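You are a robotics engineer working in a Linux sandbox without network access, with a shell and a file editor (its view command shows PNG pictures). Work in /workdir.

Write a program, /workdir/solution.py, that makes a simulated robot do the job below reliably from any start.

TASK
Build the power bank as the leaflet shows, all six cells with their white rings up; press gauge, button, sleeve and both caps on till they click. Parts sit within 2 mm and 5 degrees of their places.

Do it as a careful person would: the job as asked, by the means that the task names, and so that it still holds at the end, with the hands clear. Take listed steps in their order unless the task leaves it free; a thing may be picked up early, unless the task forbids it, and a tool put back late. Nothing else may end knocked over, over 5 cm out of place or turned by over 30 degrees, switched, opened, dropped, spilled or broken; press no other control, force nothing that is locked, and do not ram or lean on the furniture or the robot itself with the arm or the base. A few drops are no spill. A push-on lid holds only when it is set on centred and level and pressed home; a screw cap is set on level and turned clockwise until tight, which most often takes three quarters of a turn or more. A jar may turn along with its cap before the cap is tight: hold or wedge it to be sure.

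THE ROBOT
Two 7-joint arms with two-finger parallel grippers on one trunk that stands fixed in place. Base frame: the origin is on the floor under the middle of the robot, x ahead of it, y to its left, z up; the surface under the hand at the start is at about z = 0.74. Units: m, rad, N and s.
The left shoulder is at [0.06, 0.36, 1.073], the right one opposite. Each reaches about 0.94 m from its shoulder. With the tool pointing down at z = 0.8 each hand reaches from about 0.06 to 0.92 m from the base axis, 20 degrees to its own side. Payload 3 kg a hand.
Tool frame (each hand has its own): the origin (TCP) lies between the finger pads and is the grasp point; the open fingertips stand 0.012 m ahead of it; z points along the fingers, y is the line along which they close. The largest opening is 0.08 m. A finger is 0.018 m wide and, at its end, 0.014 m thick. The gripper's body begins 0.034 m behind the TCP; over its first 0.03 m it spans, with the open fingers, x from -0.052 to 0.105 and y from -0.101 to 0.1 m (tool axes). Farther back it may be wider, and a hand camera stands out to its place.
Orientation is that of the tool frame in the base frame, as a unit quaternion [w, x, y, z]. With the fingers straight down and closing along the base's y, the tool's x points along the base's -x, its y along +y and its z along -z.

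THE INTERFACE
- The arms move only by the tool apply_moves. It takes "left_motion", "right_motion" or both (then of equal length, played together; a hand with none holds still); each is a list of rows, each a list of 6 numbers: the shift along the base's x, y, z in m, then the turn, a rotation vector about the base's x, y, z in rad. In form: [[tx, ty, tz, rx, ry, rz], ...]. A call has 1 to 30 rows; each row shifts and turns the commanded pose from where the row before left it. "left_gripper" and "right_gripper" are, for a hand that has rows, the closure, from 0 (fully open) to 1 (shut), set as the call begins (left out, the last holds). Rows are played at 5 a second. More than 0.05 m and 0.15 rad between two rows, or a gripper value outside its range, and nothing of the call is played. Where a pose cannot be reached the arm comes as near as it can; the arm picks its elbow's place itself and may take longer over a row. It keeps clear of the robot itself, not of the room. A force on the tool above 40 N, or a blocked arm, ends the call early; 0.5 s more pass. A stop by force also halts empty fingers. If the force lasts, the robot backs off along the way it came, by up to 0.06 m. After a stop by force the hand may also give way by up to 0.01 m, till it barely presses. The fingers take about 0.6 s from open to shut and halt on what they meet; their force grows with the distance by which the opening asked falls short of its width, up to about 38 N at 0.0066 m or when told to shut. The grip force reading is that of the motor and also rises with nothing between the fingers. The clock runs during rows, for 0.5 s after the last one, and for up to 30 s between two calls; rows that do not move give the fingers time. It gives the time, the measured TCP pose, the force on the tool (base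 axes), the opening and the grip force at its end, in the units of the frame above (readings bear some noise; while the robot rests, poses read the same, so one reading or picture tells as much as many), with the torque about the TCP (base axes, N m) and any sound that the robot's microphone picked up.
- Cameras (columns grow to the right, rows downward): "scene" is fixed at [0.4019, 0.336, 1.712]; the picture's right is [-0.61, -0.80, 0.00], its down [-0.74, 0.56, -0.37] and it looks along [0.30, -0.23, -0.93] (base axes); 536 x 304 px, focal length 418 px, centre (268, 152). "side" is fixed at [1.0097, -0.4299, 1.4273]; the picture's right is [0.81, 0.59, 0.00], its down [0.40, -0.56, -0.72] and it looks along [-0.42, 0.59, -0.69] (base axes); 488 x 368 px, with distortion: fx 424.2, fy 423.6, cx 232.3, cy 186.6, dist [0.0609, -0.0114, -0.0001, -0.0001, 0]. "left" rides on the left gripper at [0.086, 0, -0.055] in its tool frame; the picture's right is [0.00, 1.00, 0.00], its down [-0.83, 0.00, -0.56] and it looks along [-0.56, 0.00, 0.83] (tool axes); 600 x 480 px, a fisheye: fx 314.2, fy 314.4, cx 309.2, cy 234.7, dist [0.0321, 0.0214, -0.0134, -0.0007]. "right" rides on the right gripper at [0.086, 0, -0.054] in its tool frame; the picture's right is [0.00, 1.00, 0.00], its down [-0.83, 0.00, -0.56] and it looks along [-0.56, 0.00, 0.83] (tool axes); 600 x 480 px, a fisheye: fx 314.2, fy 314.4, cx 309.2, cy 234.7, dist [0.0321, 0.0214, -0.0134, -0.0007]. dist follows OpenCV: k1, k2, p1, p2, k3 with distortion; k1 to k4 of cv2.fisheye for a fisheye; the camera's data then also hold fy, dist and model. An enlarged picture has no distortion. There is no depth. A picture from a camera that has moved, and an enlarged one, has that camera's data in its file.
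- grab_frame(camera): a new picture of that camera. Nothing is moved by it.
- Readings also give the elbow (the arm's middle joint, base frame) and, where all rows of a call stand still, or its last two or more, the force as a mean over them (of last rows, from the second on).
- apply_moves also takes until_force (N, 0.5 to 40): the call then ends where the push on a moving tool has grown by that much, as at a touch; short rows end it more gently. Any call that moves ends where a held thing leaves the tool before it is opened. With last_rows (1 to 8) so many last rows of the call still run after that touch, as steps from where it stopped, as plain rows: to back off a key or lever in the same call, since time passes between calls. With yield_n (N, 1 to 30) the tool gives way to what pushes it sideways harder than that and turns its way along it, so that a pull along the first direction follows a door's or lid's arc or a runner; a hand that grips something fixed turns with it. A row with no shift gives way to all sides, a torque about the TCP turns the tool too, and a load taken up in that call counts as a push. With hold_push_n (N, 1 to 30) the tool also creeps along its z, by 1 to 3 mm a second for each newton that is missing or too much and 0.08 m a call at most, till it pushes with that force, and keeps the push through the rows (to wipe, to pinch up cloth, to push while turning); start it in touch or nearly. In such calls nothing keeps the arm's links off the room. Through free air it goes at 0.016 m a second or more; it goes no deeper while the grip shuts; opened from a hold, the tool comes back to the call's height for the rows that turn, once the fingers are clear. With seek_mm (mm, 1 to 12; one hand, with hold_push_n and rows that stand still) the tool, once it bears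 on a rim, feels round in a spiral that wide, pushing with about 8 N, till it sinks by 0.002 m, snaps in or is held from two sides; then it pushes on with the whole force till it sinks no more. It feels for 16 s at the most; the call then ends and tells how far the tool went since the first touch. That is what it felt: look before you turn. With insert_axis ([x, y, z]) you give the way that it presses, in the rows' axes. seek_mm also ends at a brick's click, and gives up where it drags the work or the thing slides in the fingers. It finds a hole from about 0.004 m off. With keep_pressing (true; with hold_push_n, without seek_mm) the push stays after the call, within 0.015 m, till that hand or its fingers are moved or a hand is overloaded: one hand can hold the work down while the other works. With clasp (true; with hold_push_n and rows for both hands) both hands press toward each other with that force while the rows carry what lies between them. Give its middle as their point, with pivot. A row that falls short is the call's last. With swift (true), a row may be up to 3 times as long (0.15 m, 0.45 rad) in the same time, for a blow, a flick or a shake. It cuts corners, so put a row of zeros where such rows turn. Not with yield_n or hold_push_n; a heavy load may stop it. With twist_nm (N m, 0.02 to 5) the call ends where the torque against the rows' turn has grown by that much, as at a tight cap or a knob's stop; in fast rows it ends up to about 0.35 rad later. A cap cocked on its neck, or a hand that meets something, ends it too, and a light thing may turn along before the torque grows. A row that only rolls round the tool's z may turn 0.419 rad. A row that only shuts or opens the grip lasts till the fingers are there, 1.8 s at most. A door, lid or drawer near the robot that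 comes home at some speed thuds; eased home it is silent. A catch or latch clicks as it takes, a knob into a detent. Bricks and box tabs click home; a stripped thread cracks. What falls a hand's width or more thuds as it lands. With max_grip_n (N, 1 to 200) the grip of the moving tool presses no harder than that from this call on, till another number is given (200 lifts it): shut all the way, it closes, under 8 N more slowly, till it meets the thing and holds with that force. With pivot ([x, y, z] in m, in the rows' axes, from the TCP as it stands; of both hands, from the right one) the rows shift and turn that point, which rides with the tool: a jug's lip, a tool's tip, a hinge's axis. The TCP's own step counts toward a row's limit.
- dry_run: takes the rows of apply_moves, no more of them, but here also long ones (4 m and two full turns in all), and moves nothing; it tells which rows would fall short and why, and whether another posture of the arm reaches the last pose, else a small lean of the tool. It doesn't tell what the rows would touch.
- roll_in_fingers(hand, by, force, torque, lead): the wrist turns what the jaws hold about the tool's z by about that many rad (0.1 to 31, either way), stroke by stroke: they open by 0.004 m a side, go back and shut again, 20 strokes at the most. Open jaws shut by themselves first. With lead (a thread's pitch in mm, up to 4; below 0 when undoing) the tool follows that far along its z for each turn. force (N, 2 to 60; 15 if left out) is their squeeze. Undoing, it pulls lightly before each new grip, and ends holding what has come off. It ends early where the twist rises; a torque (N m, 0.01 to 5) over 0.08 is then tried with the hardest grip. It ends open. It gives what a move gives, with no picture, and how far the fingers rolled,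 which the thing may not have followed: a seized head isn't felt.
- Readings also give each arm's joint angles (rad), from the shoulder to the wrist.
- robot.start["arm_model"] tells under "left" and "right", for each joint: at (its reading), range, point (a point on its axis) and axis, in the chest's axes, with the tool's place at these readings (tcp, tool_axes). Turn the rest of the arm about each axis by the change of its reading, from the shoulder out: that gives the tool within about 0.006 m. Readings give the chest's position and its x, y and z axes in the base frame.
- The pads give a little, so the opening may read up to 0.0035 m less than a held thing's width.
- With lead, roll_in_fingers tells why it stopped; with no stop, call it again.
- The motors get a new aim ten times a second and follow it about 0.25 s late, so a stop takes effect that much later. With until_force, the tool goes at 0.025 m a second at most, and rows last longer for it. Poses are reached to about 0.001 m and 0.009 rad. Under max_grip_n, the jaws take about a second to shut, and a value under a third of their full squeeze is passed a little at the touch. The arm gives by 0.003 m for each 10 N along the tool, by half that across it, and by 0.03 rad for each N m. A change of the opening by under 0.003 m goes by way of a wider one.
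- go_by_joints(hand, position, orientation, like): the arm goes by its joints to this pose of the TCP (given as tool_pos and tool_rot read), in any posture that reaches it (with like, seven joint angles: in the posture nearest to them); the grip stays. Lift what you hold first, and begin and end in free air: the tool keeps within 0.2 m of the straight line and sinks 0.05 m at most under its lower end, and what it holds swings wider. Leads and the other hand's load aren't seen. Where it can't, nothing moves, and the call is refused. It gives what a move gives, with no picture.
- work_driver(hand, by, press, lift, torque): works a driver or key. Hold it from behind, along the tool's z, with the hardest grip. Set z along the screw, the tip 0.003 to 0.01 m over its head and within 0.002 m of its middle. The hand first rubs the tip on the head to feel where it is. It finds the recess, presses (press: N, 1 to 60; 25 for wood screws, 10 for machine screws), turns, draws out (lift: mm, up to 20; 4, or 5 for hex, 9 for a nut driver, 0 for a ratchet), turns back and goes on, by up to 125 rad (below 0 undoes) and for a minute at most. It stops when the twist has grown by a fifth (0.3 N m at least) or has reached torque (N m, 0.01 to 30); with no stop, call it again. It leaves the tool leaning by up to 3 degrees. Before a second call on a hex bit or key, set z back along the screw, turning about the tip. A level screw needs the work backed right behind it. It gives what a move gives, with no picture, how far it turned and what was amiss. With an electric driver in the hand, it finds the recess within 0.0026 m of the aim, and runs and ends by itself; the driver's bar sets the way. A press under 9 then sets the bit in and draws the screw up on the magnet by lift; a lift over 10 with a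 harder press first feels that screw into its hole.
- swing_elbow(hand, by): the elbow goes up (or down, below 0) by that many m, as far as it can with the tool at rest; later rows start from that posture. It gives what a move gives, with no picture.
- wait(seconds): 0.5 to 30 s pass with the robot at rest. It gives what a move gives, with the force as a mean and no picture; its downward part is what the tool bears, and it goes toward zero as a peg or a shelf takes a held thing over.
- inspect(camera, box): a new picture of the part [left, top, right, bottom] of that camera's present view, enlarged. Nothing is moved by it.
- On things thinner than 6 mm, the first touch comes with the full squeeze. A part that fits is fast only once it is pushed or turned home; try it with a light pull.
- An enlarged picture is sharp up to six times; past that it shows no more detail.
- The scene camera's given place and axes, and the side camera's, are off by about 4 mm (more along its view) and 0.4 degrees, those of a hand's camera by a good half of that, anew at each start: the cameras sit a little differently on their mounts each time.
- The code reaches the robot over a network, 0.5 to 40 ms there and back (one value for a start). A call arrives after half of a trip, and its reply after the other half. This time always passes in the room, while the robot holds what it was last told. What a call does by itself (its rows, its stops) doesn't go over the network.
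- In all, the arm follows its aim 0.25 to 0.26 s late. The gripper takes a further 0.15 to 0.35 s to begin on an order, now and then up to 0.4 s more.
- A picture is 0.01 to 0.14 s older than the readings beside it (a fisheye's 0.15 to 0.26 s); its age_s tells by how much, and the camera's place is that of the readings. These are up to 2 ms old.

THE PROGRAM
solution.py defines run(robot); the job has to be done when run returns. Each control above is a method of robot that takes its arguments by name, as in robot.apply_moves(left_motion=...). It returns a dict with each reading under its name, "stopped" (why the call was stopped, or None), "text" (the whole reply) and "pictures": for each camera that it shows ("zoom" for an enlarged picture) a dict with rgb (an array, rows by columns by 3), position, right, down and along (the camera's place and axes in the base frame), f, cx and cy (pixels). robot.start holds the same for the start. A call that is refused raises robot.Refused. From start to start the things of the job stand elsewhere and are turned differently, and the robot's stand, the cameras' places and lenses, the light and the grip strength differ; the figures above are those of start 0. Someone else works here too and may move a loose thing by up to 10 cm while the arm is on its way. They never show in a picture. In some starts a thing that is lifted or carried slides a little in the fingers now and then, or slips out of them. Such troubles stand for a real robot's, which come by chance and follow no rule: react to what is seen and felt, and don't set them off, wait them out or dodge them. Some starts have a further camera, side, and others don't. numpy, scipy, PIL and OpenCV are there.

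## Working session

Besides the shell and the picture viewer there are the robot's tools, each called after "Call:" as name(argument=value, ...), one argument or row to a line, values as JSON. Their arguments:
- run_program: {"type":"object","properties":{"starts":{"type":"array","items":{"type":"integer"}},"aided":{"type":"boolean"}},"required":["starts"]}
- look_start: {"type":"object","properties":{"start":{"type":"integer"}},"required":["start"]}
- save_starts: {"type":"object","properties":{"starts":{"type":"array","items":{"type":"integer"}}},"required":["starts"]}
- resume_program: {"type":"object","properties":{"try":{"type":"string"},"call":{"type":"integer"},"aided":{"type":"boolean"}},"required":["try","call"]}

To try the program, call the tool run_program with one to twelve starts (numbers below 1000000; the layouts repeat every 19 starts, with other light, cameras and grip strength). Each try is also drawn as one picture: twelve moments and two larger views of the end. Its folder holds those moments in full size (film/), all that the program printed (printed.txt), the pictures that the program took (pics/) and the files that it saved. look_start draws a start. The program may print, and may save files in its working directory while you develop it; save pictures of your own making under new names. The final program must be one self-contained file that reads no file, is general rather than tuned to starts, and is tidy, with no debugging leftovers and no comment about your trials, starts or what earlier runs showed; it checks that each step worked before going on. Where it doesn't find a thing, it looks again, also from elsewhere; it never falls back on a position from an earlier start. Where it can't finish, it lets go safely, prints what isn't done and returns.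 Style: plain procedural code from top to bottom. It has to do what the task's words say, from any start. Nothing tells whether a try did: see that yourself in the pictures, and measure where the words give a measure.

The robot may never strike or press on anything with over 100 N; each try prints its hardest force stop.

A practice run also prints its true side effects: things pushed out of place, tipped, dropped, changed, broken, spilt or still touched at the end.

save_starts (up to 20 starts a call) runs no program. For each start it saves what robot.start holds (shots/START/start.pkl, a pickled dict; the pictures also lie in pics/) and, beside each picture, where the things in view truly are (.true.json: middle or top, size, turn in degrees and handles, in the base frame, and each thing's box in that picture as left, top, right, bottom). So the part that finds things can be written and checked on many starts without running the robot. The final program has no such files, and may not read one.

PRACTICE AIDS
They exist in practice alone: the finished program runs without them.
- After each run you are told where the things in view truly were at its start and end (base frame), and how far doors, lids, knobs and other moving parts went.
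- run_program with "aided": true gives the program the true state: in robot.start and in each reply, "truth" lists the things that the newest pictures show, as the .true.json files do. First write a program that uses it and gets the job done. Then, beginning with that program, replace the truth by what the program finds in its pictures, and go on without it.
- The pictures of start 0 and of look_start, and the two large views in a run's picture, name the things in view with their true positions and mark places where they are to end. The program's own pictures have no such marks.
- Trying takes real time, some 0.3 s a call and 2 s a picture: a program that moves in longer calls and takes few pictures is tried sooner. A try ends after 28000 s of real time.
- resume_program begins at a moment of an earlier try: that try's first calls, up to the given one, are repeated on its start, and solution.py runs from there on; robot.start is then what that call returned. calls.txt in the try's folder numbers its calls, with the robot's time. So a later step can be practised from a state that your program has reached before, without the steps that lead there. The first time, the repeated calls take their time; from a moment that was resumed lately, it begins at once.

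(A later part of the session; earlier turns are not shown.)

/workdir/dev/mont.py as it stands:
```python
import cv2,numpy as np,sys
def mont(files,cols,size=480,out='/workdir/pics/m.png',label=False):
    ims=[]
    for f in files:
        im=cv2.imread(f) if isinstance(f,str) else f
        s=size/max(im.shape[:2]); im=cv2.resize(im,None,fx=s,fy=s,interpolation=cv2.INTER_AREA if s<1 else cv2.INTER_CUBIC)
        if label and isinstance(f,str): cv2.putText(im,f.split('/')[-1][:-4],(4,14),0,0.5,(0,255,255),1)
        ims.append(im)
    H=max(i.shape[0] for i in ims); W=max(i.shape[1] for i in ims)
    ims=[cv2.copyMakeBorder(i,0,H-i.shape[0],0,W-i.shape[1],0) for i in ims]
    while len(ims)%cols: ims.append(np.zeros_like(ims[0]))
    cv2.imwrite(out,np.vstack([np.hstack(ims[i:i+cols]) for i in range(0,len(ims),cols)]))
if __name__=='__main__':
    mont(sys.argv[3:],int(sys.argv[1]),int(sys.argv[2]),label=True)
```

Call:
run_program(
  starts=[82,83,84,85,86,87,88,89,90,91,92,93],
  aided=true,
)

```text
start 82: the program ran to its end; ended at 643 s after 373 calls; force stops 0; side effects: none; picture: runs/032_start82/film.png
truly, at the start (base frame, m): case foot middle [0.758, 0.145, 0.745], turned -113.0 degrees; green contact board middle [0.785, 0.255, 0.755], turned -90.0 degrees; grey cell spacer middle [0.785, 0.332, 0.751], turned -90.0 degrees; red cell spacer middle [0.807, 0.436, 0.753], turned 77.0 degrees; round cell middle [0.553, 0.367, 0.772], turned -81.0 degrees; round cell middle [0.683, 0.503, 0.772], turned -15.0 degrees; round cell middle [0.615, 0.168, 0.772], turned -178.0 degrees; round cell middle [0.683, 0.119, 0.772], turned -121.0 degrees; round cell middle [0.715, 0.485, 0.749], turned 174.0 degrees; round cell middle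 [0.723, 0.345, 0.777], turned 140.0 degrees; yellow contact board middle [0.635, 0.045, 0.755], turned -90.0 degrees; blue power board middle [0.635, 0.033, 0.761], turned 18.0 degrees; charge gauge middle [0.856, -0.005, 0.746], turned 66.0 degrees; orange button middle [0.571, -0.076, 0.745], turned -115.0 degrees; case sleeve middle [0.862, -0.16, 0.783], turned 76.0 degrees; top cap middle [0.759, -0.04, 0.749], turned -141.0 degrees
truly, at the end (base frame, m): case foot middle [0.663, -0.089, 0.75], turned 180.0 degrees; green contact board middle [0.673, -0.093, 0.756], turned -170.0 degrees; grey cell spacer middle [0.785, 0.332, 0.751], turned -90.0 degrees; red cell spacer middle [0.807, 0.436, 0.753], turned 77.0 degrees; round cell middle [0.553, 0.367, 0.772], turned -81.0 degrees; round cell middle [0.683, 0.503, 0.772], turned -15.0 degrees; round cell middle [0.615, 0.168, 0.772], turned -178.0 degrees; round cell middle [0.683, 0.119, 0.772], turned -121.0 degrees; round cell middle [0.715, 0.485, 0.749], turned 174.0 degrees; round cell middle [0.723, 0.345, 0.777], turned 140.0 degrees; yellow contact board middle [0.635, 0.045, 0.755], turned -90.0 degrees; blue power board middle [0.635, 0.033, 0.761], turned 18.0 degrees; charge gauge middle [0.856, -0.005, 0.746], turned 66.0 degrees; orange button middle [0.571, -0.076, 0.745], turned -115.0 degrees; case sleeve middle [0.862, -0.16, 0.783], turned 76.0 degrees; top cap middle [0.759, -0.04, 0.749], turned -141.0 degrees
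Trouble with the green: the green is not between the fingers.
Trouble with the green: there is no way to take the green.
Trouble with the green: there is no way to take the green.
Trouble with the green: there is no way to take the green.
Trouble with the green: there is no way to take the green.
Trouble with the green: there is no way to take the green.
Trouble with the green: there is no way to take the green.
Not done: green, grey, cell, cell, cell, cell, cell, cell, red, yellow, blue, gauge, button, sleeve, top cap, dust cap.

start 83: the program ran to its end; ended at 1192 s after 834 calls; force stops 0; side effects: none; picture: runs/032_start83/film.png
truly, at the start (base frame, m): case foot middle [0.747, 0.168, 0.745], turned -99.0 degrees; green contact board middle [0.785, 0.255, 0.755], turned -90.0 degrees; grey cell spacer middle [0.756, 0.336, 0.751], turned -145.0 degrees; red cell spacer middle [0.734, 0.504, 0.748], turned 91.0 degrees; round cell middle [0.786, 0.432, 0.777], turned 75.0 degrees; round cell middle [0.724, 0.234, 0.777], turned -10.0 degrees; round cell middle [0.602, 0.475, 0.772], turned -120.0 degrees; round cell middle [0.605, 0.22, 0.777], turned 34.0 degrees; round cell middle [0.873, 0.398, 0.772], turned 15.0 degrees; round cell middle [0.665, 0.218, 0.777], turned 21.0 degrees; yellow contact board middle [0.635, 0.045, 0.755], turned -90.0 degrees; blue power board middle [0.628, 0.118, 0.756], turned -47.0 degrees; charge gauge middle [0.552, 0.1, 0.745], turned -119.0 degrees; orange button middle [0.924, -0.185, 0.745], turned 165.0 degrees; case sleeve middle [0.712, -0.183, 0.783], turned 20.0 degrees; top cap middle [0.644, 0.113, 0.747], turned 161.0 degrees
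truly, at the end (base frame, m): case foot middle [0.62, -0.09, 0.75], turned -1.0 degrees; green contact board middle [0.62, -0.09, 0.75], turned 179.0 degrees; grey cell spacer middle [0.62, -0.09, 0.756], turned 179.0 degrees; red cell spacer middle [0.62, -0.089, 0.817], turned -1.0 degrees; round cell middle [0.609, -0.09, 0.784], turned 65.0 degrees; round cell middle [0.63, -0.069, 0.784], turned 36.0 degrees; round cell middle [0.609, -0.11, 0.784], turned 143.0 degrees; round cell middle [0.609, -0.069, 0.784], turned -41.0 degrees; round cell middle [0.63, -0.11, 0.784], turned -119.0 degrees; round cell middle [0.63, -0.09, 0.784], turned 34.0 degrees; yellow contact board middle [0.619, -0.09, 0.819], turned -1.0 degrees; blue power board middle [0.62, -0.09, 0.826], turned 180.0 degrees; charge gauge middle [0.62, -0.09, 0.827], turned -180.0 degrees; orange button middle [0.62, -0.067, 0.829], turned -123.0 degrees; case sleeve middle [0.62, -0.09, 0.789], turned 179.0 degrees; top cap middle [0.62, -0.09, 0.829], turned 178.0 degrees
Trouble with the cell: the left arm was stopped: stopped in row 14 (left hand): the force on the tool changed by as much as was asked; the commanded pose now lies on the row's line, as far along as the tool got.
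While clearing the hands: something is in the way of the cell.
The power bank is built.

start 84: the program ran to its end; ended at 1253 s after 850 calls; force stops 0; side effects: none; picture: runs/032_start84/film.png
truly, at the start (base frame, m): case foot middle [0.806, 0.15, 0.745], turned 109.0 degrees; green contact board middle [0.785, 0.255, 0.755], turned -90.0 degrees; grey cell spacer middle [0.737, 0.323, 0.751], turned -85.0 degrees; red cell spacer middle [0.79, 0.519, 0.748], turned 9.0 degrees; round cell middle [0.669, 0.435, 0.777], turned 19.0 degrees; round cell middle [0.721, 0.228, 0.777], turned 61.0 degrees; round cell middle [0.787, 0.399, 0.777], turned -69.0 degrees; round cell middle [0.696, 0.189, 0.772], turned -97.0 degrees; round cell middle [0.627, 0.51, 0.772], turned 19.0 degrees; round cell middle [0.574, 0.14, 0.772], turned -155.0 degrees; yellow contact board middle [0.622, 0.04, 0.755], turned -88.0 degrees; blue power board middle [0.64, 0.143, 0.746], turned -167.0 degrees; charge gauge middle [0.594, -0.213, 0.745], turned -62.0 degrees; orange button middle [0.584, 0.181, 0.745], turned 123.0 degrees; case sleeve middle [0.751, -0.214, 0.78], turned 75.0 degrees; top cap middle [0.701, -0.086, 0.749], turned -35.0 degrees
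truly, at the end (base frame, m): case foot middle [0.611, -0.107, 0.75], turned 90.0 degrees; green contact board middle [0.611, -0.107, 0.75], turned 90.0 degrees; grey cell spacer middle [0.611, -0.107, 0.756], turned -90.0 degrees; red cell spacer middle [0.611, -0.108, 0.817], turned -90.0 degrees; round cell middle [0.591, -0.097, 0.784], turned -34.0 degrees; round cell middle [0.611, -0.118, 0.784], turned -19.0 degrees; round cell middle [0.611, -0.097, 0.784], turned -165.0 degrees; round cell middle [0.633, -0.097, 0.784], turned -31.0 degrees; round cell middle [0.632, -0.118, 0.784], turned 104.0 degrees; round cell middle [0.59, -0.118, 0.784], turned -125.0 degrees; yellow contact board middle [0.68, -0.079, 0.753], turned 2.0 degrees; blue power board middle [0.64, 0.127, 0.746], turned -159.0 degrees; charge gauge middle [0.594, -0.213, 0.745], turned -62.0 degrees; orange button middle [0.584, 0.181, 0.745], turned 123.0 degrees; case sleeve middle [0.751, -0.214, 0.78], turned 75.0 degrees; top cap middle [0.701, -0.086, 0.749], turned -35.0 degrees
Trouble with the cell: the cell is not between the fingers.
Trouble with the yellow: the yellow doesn't sit right.
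Trouble with the yellow: the yellow is not where it was.
Trouble with the yellow: there is no way to take the yellow.
Trouble with the yellow: there is no way to take the yellow.
Trouble with the yellow: there is no way to take the yellow.
Trouble with the yellow: there is no way to take the yellow.
Trouble with the yellow: there is no way to take the yellow.
Not done: yellow, blue, gauge, button, sleeve, top cap, dust cap.

start 85: the program ran to its end; ended at 1591 s after 1193 calls; force stops 0; side effects: none; picture: runs/032_start85/film.png
truly, at the start (base frame, m): case foot middle [0.78, 0.176, 0.745], turned -103.0 degrees; green contact board middle [0.79, 0.27, 0.755], turned -92.0 degrees; grey cell spacer middle [0.773, 0.327, 0.751], turned 86.0 degrees; red cell spacer middle [0.853, 0.431, 0.753], turned -152.0 degrees; round cell middle [0.673, 0.182, 0.772], turned 94.0 degrees; round cell middle [0.552, 0.349, 0.772], turned -22.0 degrees; round cell middle [0.779, 0.424, 0.777], turned 79.0 degrees; round cell middle [0.675, 0.134, 0.772], turned -129.0 degrees; round cell middle [0.713, 0.5, 0.772], turned 6.0 degrees; round cell middle [0.601, 0.186, 0.772], turned 75.0 degrees; yellow contact board middle [0.635, 0.045, 0.755], turned -90.0 degrees; blue power board middle [0.577, -0.163, 0.749], turned 50.0 degrees; charge gauge middle [0.884, -0.116, 0.745], turned 49.0 degrees; orange button middle [0.699, 0.001, 0.75], turned -45.0 degrees; case sleeve middle [0.734, -0.089, 0.785], turned -134.0 degrees; top cap middle [0.754, 0.069, 0.749], turned -2.0 degrees
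truly, at the end (base frame, m): case foot middle [0.629, -0.094, 0.75], turned 76.0 degrees; green contact board middle [0.628, -0.094, 0.75], turned -104.0 degrees; grey cell spacer middle [0.629, -0.094, 0.756], turned 76.0 degrees; red cell spacer middle [0.629, -0.094, 0.817], turned -104.0 degrees; round cell middle [0.611, -0.079, 0.784], turned 65.0 degrees; round cell middle [0.631, -0.084, 0.784], turned -129.0 degrees; round cell middle [0.626, -0.104, 0.784], turned -36.0 degrees; round cell middle [0.652, -0.089, 0.784], turned -81.0 degrees; round cell middle [0.606, -0.1, 0.784], turned -25.0 degrees; round cell middle [0.647, -0.11, 0.784], turned 85.0 degrees; yellow contact board middle [0.629, -0.094, 0.819], turned -104.0 degrees; blue power board middle [0.629, -0.094, 0.826], turned -104.0 degrees; charge gauge middle [0.629, -0.094, 0.826], turned 77.0 degrees; orange button middle [0.606, -0.088, 0.829], turned 40.0 degrees; case sleeve middle [0.629, -0.094, 0.789], turned -104.0 degrees; top cap middle [0.629, -0.094, 0.829], turned -104.0 degrees
Trouble with the dust cap: the dust cap doesn't go in.
Trouble with the dust cap: the dust cap doesn't go in.
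The power bank is built.

start 86: the program ran to its end; ended at 1122 s after 777 calls; force stops 0; side effects: none; picture: runs/032_start86/film.png
truly, at the start (base frame, m): case foot middle [0.782, 0.205, 0.745], turned -18.0 degrees; green contact board middle [0.785, 0.305, 0.755], turned -90.0 degrees; grey cell spacer middle [0.823, 0.386, 0.751], turned -2.0 degrees; red cell spacer middle [0.688, 0.551, 0.748], turned -113.0 degrees; round cell middle [0.944, 0.486, 0.772], turned 178.0 degrees; round cell middle [0.622, 0.505, 0.772], turned -130.0 degrees; round cell middle [0.571, 0.52, 0.772], turned 135.0 degrees; round cell middle [0.627, 0.188, 0.772], turned 128.0 degrees; round cell middle [0.583, 0.428, 0.777], turned -19.0 degrees; round cell middle [0.642, 0.289, 0.777], turned 163.0 degrees; yellow contact board middle [0.635, 0.095, 0.755], turned -90.0 degrees; blue power board middle [0.604, -0.131, 0.749], turned -50.0 degrees; charge gauge middle [0.691, 0.198, 0.745], turned 81.0 degrees; orange button middle [0.648, -0.119, 0.745], turned 113.0 degrees; case sleeve middle [0.804, 0.062, 0.785], turned 50.0 degrees; top cap middle [0.73, -0.128, 0.746], turned 9.0 degrees
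truly, at the end (base frame, m): case foot middle [0.737, 0.004, 0.75], turned 179.0 degrees; green contact board middle [0.736, 0.003, 0.75], turned 179.0 degrees; grey cell spacer middle [0.737, 0.003, 0.756], turned 179.0 degrees; red cell spacer middle [0.737, 0.004, 0.817], turned 179.0 degrees; round cell middle [0.726, 0.024, 0.784], turned 112.0 degrees; round cell middle [0.725, -0.017, 0.784], turned -104.0 degrees; round cell middle [0.746, -0.017, 0.784], turned 30.0 degrees; round cell middle [0.747, 0.024, 0.784], turned 51.0 degrees; round cell middle [0.726, 0.003, 0.784], turned -28.0 degrees; round cell middle [0.747, 0.003, 0.784], turned 167.0 degrees; yellow contact board middle [0.736, 0.004, 0.819], turned -2.0 degrees; blue power board middle [0.736, 0.004, 0.826], turned -1.0 degrees; charge gauge middle [0.736, 0.004, 0.827], turned -1.0 degrees; orange button middle [0.736, -0.019, 0.829], turned 119.0 degrees; case sleeve middle [0.737, 0.004, 0.789], turned 179.0 degrees; top cap middle [0.737, 0.004, 0.829], turned -1.0 degrees
The power bank is built.

start 87: the program ran to its end; ended at 1035 s after 754 calls; force stops 0; side effects: none; picture: runs/032_start87/film.png
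truly, at the start (base frame, m): case foot middle [0.71, 0.161, 0.745], turned 49.0 degrees; green contact board middle [0.784, 0.269, 0.755], turned -91.0 degrees; grey cell spacer middle [0.6, 0.465, 0.75], turned -29.0 degrees; red cell spacer middle [0.831, 0.426, 0.753], turned -112.0 degrees; round cell middle [0.693, 0.457, 0.777], turned 60.0 degrees; round cell middle [0.55, 0.297, 0.772], turned 177.0 degrees; round cell middle [0.646, 0.361, 0.777], turned -115.0 degrees; round cell middle [0.794, 0.52, 0.772], turned 87.0 degrees; round cell middle [0.678, 0.246, 0.777], turned -104.0 degrees; round cell middle [0.753, 0.368, 0.777], turned 118.0 degrees; yellow contact board middle [0.635, 0.045, 0.755], turned -90.0 degrees; blue power board middle [0.611, 0.199, 0.749], turned -148.0 degrees; charge gauge middle [0.753, -0.194, 0.745], turned -45.0 degrees; orange button middle [0.759, -0.135, 0.75], turned -108.0 degrees; case sleeve middle [0.756, -0.059, 0.785], turned -76.0 degrees; top cap middle [0.78, 0.04, 0.749], turned -90.0 degrees
truly, at the end (base frame, m): case foot middle [0.692, 0.145, 0.745], turned 60.0 degrees; green contact board middle [0.692, 0.146, 0.745], turned 60.0 degrees; grey cell spacer middle [0.693, 0.146, 0.751], turned 60.0 degrees; red cell spacer middle [0.693, 0.146, 0.812], turned -120.0 degrees; round cell middle [0.716, 0.144, 0.779], turned 17.0 degrees; round cell middle [0.706, 0.126, 0.779], turned 103.0 degrees; round cell middle [0.68, 0.165, 0.779], turned -139.0 degrees; round cell middle [0.67, 0.147, 0.779], turned 91.0 degrees; round cell middle [0.688, 0.137, 0.779], turned -41.0 degrees; round cell middle [0.698, 0.155, 0.779], turned 173.0 degrees; yellow contact board middle [0.693, 0.145, 0.814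], turned -121.0 degrees; blue power board middle [0.692, 0.145, 0.821], turned -120.0 degrees; charge gauge middle [0.692, 0.145, 0.821], turned 60.0 degrees; orange button middle [0.672, 0.157, 0.824], turned -111.0 degrees; case sleeve middle [0.692, 0.146, 0.784], turned -120.0 degrees; top cap middle [0.692, 0.146, 0.824], turned -120.0 degrees
The power bank is built.

start 88: the program ran to its end; ended at 1362 s after 903 calls; force stops 0; side effects: none; picture: runs/032_start88/film.png
truly, at the start (base frame, m): case foot middle [0.778, 0.15, 0.745], turned -103.0 degrees; green contact board middle [0.785, 0.255, 0.755], turned -90.0 degrees; grey cell spacer middle [0.8, 0.504, 0.746], turned 82.0 degrees; red cell spacer middle [0.577, 0.466, 0.751], turned -35.0 degrees; round cell middle [0.647, 0.231, 0.777], turned 57.0 degrees; round cell middle [0.862, 0.45, 0.772], turned 7.0 degrees; round cell middle [0.851, 0.343, 0.772], turned 0.0 degrees; round cell middle [0.718, 0.241, 0.777], turned -139.0 degrees; round cell middle [0.554, 0.319, 0.772], turned 55.0 degrees; round cell middle [0.767, 0.311, 0.777], turned -149.0 degrees; yellow contact board middle [0.635, 0.045, 0.755], turned -90.0 degrees; blue power board middle [0.702, -0.04, 0.751], turned 139.0 degrees; charge gauge middle [0.784, -0.091, 0.75], turned -132.0 degrees; orange button middle [0.568, 0.037, 0.745], turned 38.0 degrees; case sleeve middle [0.609, 0.136, 0.78], turned -128.0 degrees; top cap middle [0.659, -0.207, 0.744], turned -51.0 degrees
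truly, at the end (base frame, m): case foot middle [0.619, -0.093, 0.75], turned 179.0 degrees; green contact board middle [0.619, -0.093, 0.75], turned -1.0 degrees; grey cell spacer middle [0.618, -0.093, 0.756], turned -1.0 degrees; red cell spacer middle [0.618, -0.093, 0.817], turned 179.0 degrees; round cell middle [0.629, -0.093, 0.784], turned 71.0 degrees; round cell middle [0.628, -0.114, 0.784], turned 97.0 degrees; round cell middle [0.629, -0.072, 0.784], turned -140.0 degrees; round cell middle [0.608, -0.093, 0.784], turned -126.0 degrees; round cell middle [0.608, -0.072, 0.784], turned -25.0 degrees; round cell middle [0.608, -0.113, 0.784], turned 119.0 degrees; yellow contact board middle [0.618, -0.092, 0.819], turned -1.0 degrees; blue power board middle [0.618, -0.092, 0.826], turned 179.0 degrees; charge gauge middle [0.618, -0.092, 0.827], turned -1.0 degrees; orange button middle [0.619, -0.069, 0.829], turned 72.0 degrees; case sleeve middle [0.619, -0.093, 0.789], turned 179.0 degrees; top cap middle [0.619, -0.093, 0.829], turned 179.0 degrees
Trouble with the green: the green is not between the fingers.
Trouble with the grey: the grey is not between the fingers.
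Trouble with the blue: the blue is not between the fingers.
The power bank is built.

start 89: the program ran to its end; ended at 1316 s after 907 calls; force stops 0; side effects: none; picture: runs/032_start89/film.png
truly, at the start (base frame, m): case foot middle [0.784, 0.164, 0.745], turned 78.0 degrees; green contact board middle [0.785, 0.255, 0.755], turned -90.0 degrees; grey cell spacer middle [0.628, 0.146, 0.746], turned 157.0 degrees; red cell spacer middle [0.626, 0.493, 0.748], turned -58.0 degrees; round cell middle [0.562, 0.227, 0.772], turned -21.0 degrees; round cell middle [0.701, 0.44, 0.777], turned 11.0 degrees; round cell middle [0.696, 0.132, 0.772], turned -12.0 degrees; round cell middle [0.867, 0.282, 0.769], turned -12.0 degrees; round cell middle [0.834, 0.351, 0.777], turned 10.0 degrees; round cell middle [0.778, 0.307, 0.777], turned -116.0 degrees; yellow contact board middle [0.635, 0.045, 0.755], turned -90.0 degrees; blue power board middle [0.679, -0.076, 0.756], turned 179.0 degrees; charge gauge middle [0.569, -0.138, 0.748], turned 179.0 degrees; orange button middle [0.564, 0.043, 0.745], turned 133.0 degrees; case sleeve middle [0.829, 0.011, 0.785], turned -176.0 degrees; top cap middle [0.727, 0.062, 0.749], turned -180.0 degrees
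truly, at the end (base frame, m): case foot middle [0.783, 0.151, 0.745], turned 75.0 degrees; green contact board middle [0.783, 0.151, 0.745], turned -105.0 degrees; grey cell spacer middle [0.783, 0.15, 0.751], turned 75.0 degrees; red cell spacer middle [0.783, 0.15, 0.812], turned -106.0 degrees; round cell middle [0.781, 0.14, 0.779], turned -111.0 degrees; round cell middle [0.8, 0.135, 0.779], turned -9.0 degrees; round cell middle [0.786, 0.16, 0.779], turned -92.0 degrees; round cell middle [0.806, 0.155, 0.779], turned 88.0 degrees; round cell middle [0.765, 0.166, 0.779], turned -50.0 degrees; round cell middle [0.76, 0.146, 0.779], turned -119.0 degrees; yellow contact board middle [0.784, 0.15, 0.814], turned -106.0 degrees; blue power board middle [0.784, 0.15, 0.821], turned 75.0 degrees; charge gauge middle [0.784, 0.15, 0.822], turned 75.0 degrees; orange button middle [0.806, 0.144, 0.825], turned 120.0 degrees; case sleeve middle [0.783, 0.151, 0.784], turned -105.0 degrees; top cap middle [0.783, 0.151, 0.824], turned 75.0 degrees
Trouble with the grey: the grey is not between the fingers.
Trouble with the gauge: the gauge has moved.
The power bank is built.

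start 90: the program ran to its end; ended at 1138 s after 776 calls; force stops 0; side effects: none; picture: runs/032_start90/film.png
truly, at the start (base frame, m): case foot middle [0.746, 0.221, 0.745], turned -86.0 degrees; green contact board middle [0.785, 0.305, 0.755], turned -90.0 degrees; grey cell spacer middle [0.605, 0.533, 0.748], turned -137.0 degrees; red cell spacer middle [0.578, 0.315, 0.753], turned -3.0 degrees; round cell middle [0.617, 0.18, 0.772], turned -168.0 degrees; round cell middle [0.695, 0.403, 0.777], turned 85.0 degrees; round cell middle [0.754, 0.526, 0.772], turned -15.0 degrees; round cell middle [0.806, 0.554, 0.772], turned -179.0 degrees; round cell middle [0.819, 0.408, 0.777], turned -49.0 degrees; round cell middle [0.822, 0.175, 0.772], turned -9.0 degrees; yellow contact board middle [0.635, 0.095, 0.755], turned -90.0 degrees; blue power board middle [0.808, -0.038, 0.758], turned -131.0 degrees; charge gauge middle [0.77, 0.145, 0.748], turned -87.0 degrees; case sleeve middle [0.803, 0.059, 0.785], turned 103.0 degrees; top cap middle [0.824, -0.124, 0.746], turned 66.0 degrees; dust cap middle [0.636, -0.09, 0.753], turned 66.0 degrees
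truly, at the end (base frame, m): case foot middle [0.708, -0.035, 0.75], turned 91.0 degrees; green contact board middle [0.708, -0.034, 0.75], turned -89.0 degrees; grey cell spacer middle [0.708, -0.035, 0.756], turned -89.0 degrees; red cell spacer middle [0.708, -0.035, 0.817], turned -89.0 degrees; round cell middle [0.708, -0.024, 0.784], turned 127.0 degrees; round cell middle [0.708, -0.045, 0.784], turned -10.0 degrees; round cell middle [0.687, -0.046, 0.784], turned -28.0 degrees; round cell middle [0.687, -0.025, 0.784], turned 127.0 degrees; round cell middle [0.729, -0.045, 0.784], turned -48.0 degrees; round cell middle [0.729, -0.024, 0.784], turned -130.0 degrees; yellow contact board middle [0.708, -0.035, 0.819], turned -89.0 degrees; blue power board middle [0.708, -0.035, 0.826], turned 91.0 degrees; charge gauge middle [0.708, -0.035, 0.827], turned 91.0 degrees; orange button middle [0.731, -0.034, 0.83], turned -43.0 degrees; case sleeve middle [0.708, -0.035, 0.789], turned 91.0 degrees; top cap middle [0.708, -0.035, 0.829], turned 91.0 degrees
Trouble with the button: the button was not found.
The power bank is built.

start 91: the program ran to its end; ended at 1259 s after 910 calls; force stops 0; side effects: none; picture: runs/032_start91/film.png
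truly, at the start (base frame, m): case foot middle [0.634, 0.142, 0.745], turned 11.0 degrees; green contact board middle [0.785, 0.255, 0.755], turned -90.0 degrees; grey cell spacer middle [0.734, 0.502, 0.746], turned -153.0 degrees; red cell spacer middle [0.834, 0.436, 0.753], turned 76.0 degrees; round cell middle [0.709, 0.184, 0.749], turned -148.0 degrees; round cell middle [0.57, 0.345, 0.772], turned 151.0 degrees; round cell middle [0.712, 0.391, 0.777], turned 92.0 degrees; round cell middle [0.902, 0.441, 0.772], turned 125.0 degrees; round cell middle [0.586, 0.225, 0.777], turned -96.0 degrees; round cell middle [0.78, 0.17, 0.772], turned -26.0 degrees; yellow contact board middle [0.635, 0.045, 0.755], turned -90.0 degrees; blue power board middle [0.672, 0.125, 0.754], turned -90.0 degrees; charge gauge middle [0.766, -0.178, 0.745], turned -141.0 degrees; orange button middle [0.689, -0.1, 0.75], turned 10.0 degrees; case sleeve middle [0.799, 0.075, 0.785], turned 179.0 degrees; top cap middle [0.677, -0.203, 0.744], turned -98.0 degrees
truly, at the end (base frame, m): case foot middle [0.629, 0.16, 0.745], turned 89.0 degrees; green contact board middle [0.629, 0.16, 0.745], turned -92.0 degrees; grey cell spacer middle [0.629, 0.16, 0.751], turned 89.0 degrees; red cell spacer middle [0.629, 0.16, 0.812], turned 89.0 degrees; round cell middle [0.608, 0.15, 0.779], turned -7.0 degrees; round cell middle [0.629, 0.17, 0.779], turned 59.0 degrees; round cell middle [0.629, 0.149, 0.779], turned 7.0 degrees; round cell middle [0.65, 0.149, 0.779], turned 114.0 degrees; round cell middle [0.651, 0.169, 0.779], turned -80.0 degrees; round cell middle [0.608, 0.17, 0.779], turned -6.0 degrees; yellow contact board middle [0.629, 0.16, 0.814], turned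 -91.0 degrees; blue power board middle [0.629, 0.16, 0.821], turned -91.0 degrees; charge gauge middle [0.629, 0.16, 0.821], turned -91.0 degrees; orange button middle [0.606, 0.161, 0.824], turned -6.0 degrees; case sleeve middle [0.629, 0.16, 0.784], turned -91.0 degrees; top cap middle [0.629, 0.16, 0.824], turned -91.0 degrees
Trouble with the top cap: the top cap is not between the fingers.
The power bank is built.

start 92: the program ran to its end; ended at 1379 s after 954 calls; force stops 0; side effects: none; picture: runs/032_start92/film.png
truly, at the start (base frame, m): case foot middle [0.803, 0.163, 0.745], turned 69.0 degrees; green contact board middle [0.785, 0.255, 0.755], turned -90.0 degrees; grey cell spacer middle [0.744, 0.508, 0.746], turned -170.0 degrees; red cell spacer middle [0.921, 0.437, 0.748], turned 150.0 degrees; round cell middle [0.71, 0.33, 0.777], turned -21.0 degrees; round cell middle [0.624, 0.362, 0.777], turned -29.0 degrees; round cell middle [0.873, 0.376, 0.749], turned 109.0 degrees; round cell middle [0.829, 0.31, 0.777], turned -16.0 degrees; round cell middle [0.727, 0.389, 0.777], turned 104.0 degrees; round cell middle [0.664, 0.237, 0.777], turned 146.0 degrees; yellow contact board middle [0.635, 0.045, 0.755], turned -90.0 degrees; blue power board middle [0.75, 0.068, 0.757], turned -88.0 degrees; charge gauge middle [0.722, -0.199, 0.745], turned 87.0 degrees; orange button middle [0.562, 0.028, 0.745], turned 146.0 degrees; case sleeve middle [0.666, 0.159, 0.78], turned 80.0 degrees; top cap middle [0.739, 0.025, 0.749], turned -144.0 degrees
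truly, at the end (base frame, m): case foot middle [0.712, -0.06, 0.75], turned 60.0 degrees; green contact board middle [0.711, -0.06, 0.75], turned 60.0 degrees; grey cell spacer middle [0.711, -0.06, 0.756], turned 60.0 degrees; red cell spacer middle [0.921, 0.437, 0.748], turned 150.0 degrees; round cell middle [0.706, -0.069, 0.784], turned -139.0 degrees; round cell middle [0.717, -0.051, 0.784], turned -15.0 degrees; round cell middle [0.688, -0.058, 0.784], turned -146.0 degrees; round cell middle [0.699, -0.041, 0.784], turned -43.0 degrees; round cell middle [0.734, -0.062, 0.784], turned 69.0 degrees; round cell middle [0.724, -0.08, 0.784], turned 61.0 degrees; yellow contact board middle [0.635, 0.045, 0.755], turned -90.0 degrees; blue power board middle [0.75, 0.069, 0.757], turned -88.0 degrees; charge gauge middle [0.722, -0.199, 0.745], turned 87.0 degrees; orange button middle [0.562, 0.028, 0.745], turned 146.0 degrees; case sleeve middle [0.61, 0.162, 0.78], turned 82.0 degrees; top cap middle [0.739, 0.025, 0.749], turned -144.0 degrees
Trouble with the foot: the foot doesn't lie flat.
Trouble with the foot: the foot is not between the fingers.
Trouble with the cell: the cell has slid in the fingers.
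Trouble with the cell: the cell has moved.
Trouble with the red: the red doesn't come nearer to its place.
Trouble with the red: the red doesn't come nearer to its place.
Trouble with the red: the red doesn't come nearer to its place.
Trouble with the red: the red doesn't come nearer to its place.
Trouble with the red: the red doesn't come nearer to its place.
Trouble with the red: the red doesn't come nearer to its place.
Trouble with the red: the red doesn't come nearer to its place.
Not done: red, yellow, blue, gauge, button, sleeve, top cap, dust cap.

start 93: the program ran to its end; ended at 1431 s after 970 calls; force stops 0; side effects: none; picture: runs/032_start93/film.png
truly, at the start (base frame, m): case foot middle [0.731, 0.241, 0.745], turned -91.0 degrees; green contact board middle [0.797, 0.379, 0.755], turned -87.0 degrees; grey cell spacer middle [0.746, 0.549, 0.751], turned 137.0 degrees; red cell spacer middle [0.596, 0.576, 0.751], turned -87.0 degrees; round cell middle [0.666, 0.271, 0.772], turned 4.0 degrees; round cell middle [0.718, 0.338, 0.777], turned -168.0 degrees; round cell middle [0.601, 0.231, 0.772], turned -25.0 degrees; round cell middle [0.654, 0.351, 0.777], turned 108.0 degrees; round cell middle [0.673, 0.621, 0.772], turned -89.0 degrees; round cell middle [0.772, 0.304, 0.772], turned 2.0 degrees; yellow contact board middle [0.635, 0.145, 0.755], turned -90.0 degrees; blue power board middle [0.648, 0.12, 0.761], turned 147.0 degrees; charge gauge middle [0.813, 0.292, 0.745], turned 128.0 degrees; orange button middle [0.669, 0.236, 0.745], turned 127.0 degrees; case sleeve middle [0.593, -0.102, 0.78], turned 139.0 degrees; top cap middle [0.778, -0.104, 0.744], turned -90.0 degrees
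truly, at the end (base frame, m): case foot middle [0.71, 0.014, 0.75], turned -120.0 degrees; green contact board middle [0.71, 0.013, 0.75], turned -120.0 degrees; grey cell spacer middle [0.71, 0.014, 0.756], turned 60.0 degrees; red cell spacer middle [0.71, 0.014, 0.817], turned -120.0 degrees; round cell middle [0.715, 0.022, 0.784], turned 71.0 degrees; round cell middle [0.733, 0.012, 0.784], turned 150.0 degrees; round cell middle [0.723, -0.005, 0.784], turned -39.0 degrees; round cell middle [0.705, 0.004, 0.784], turned 168.0 degrees; round cell middle [0.687, 0.015, 0.784], turned -139.0 degrees; round cell middle [0.697, 0.033, 0.784], turned -32.0 degrees; yellow contact board middle [0.71, 0.014, 0.819], turned -120.0 degrees; blue power board middle [0.71, 0.014, 0.826], turned 60.0 degrees; charge gauge middle [0.71, 0.014, 0.826], turned -119.0 degrees; orange button middle [0.73, 0.003, 0.829], turned 114.0 degrees; case sleeve middle [0.71, 0.014, 0.789], turned 60.0 degrees; top cap middle [0.71, 0.014, 0.829], turned 60.0 degrees
Trouble with the cell: the left arm was stopped: stopped in row 14 (left hand): the force on the tool changed by as much as was asked; the commanded pose now lies on the row's line, as far along as the tool got.
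While clearing the hands: something is in the way of the cell.
While clearing the hands: something is in the way of the cell.
While clearing the hands: something is in the way of the cell.
Trouble with the cell: the cell is not between the fingers.
Trouble with the gauge: the gauge is not between the fingers.
The power bank is built.
```

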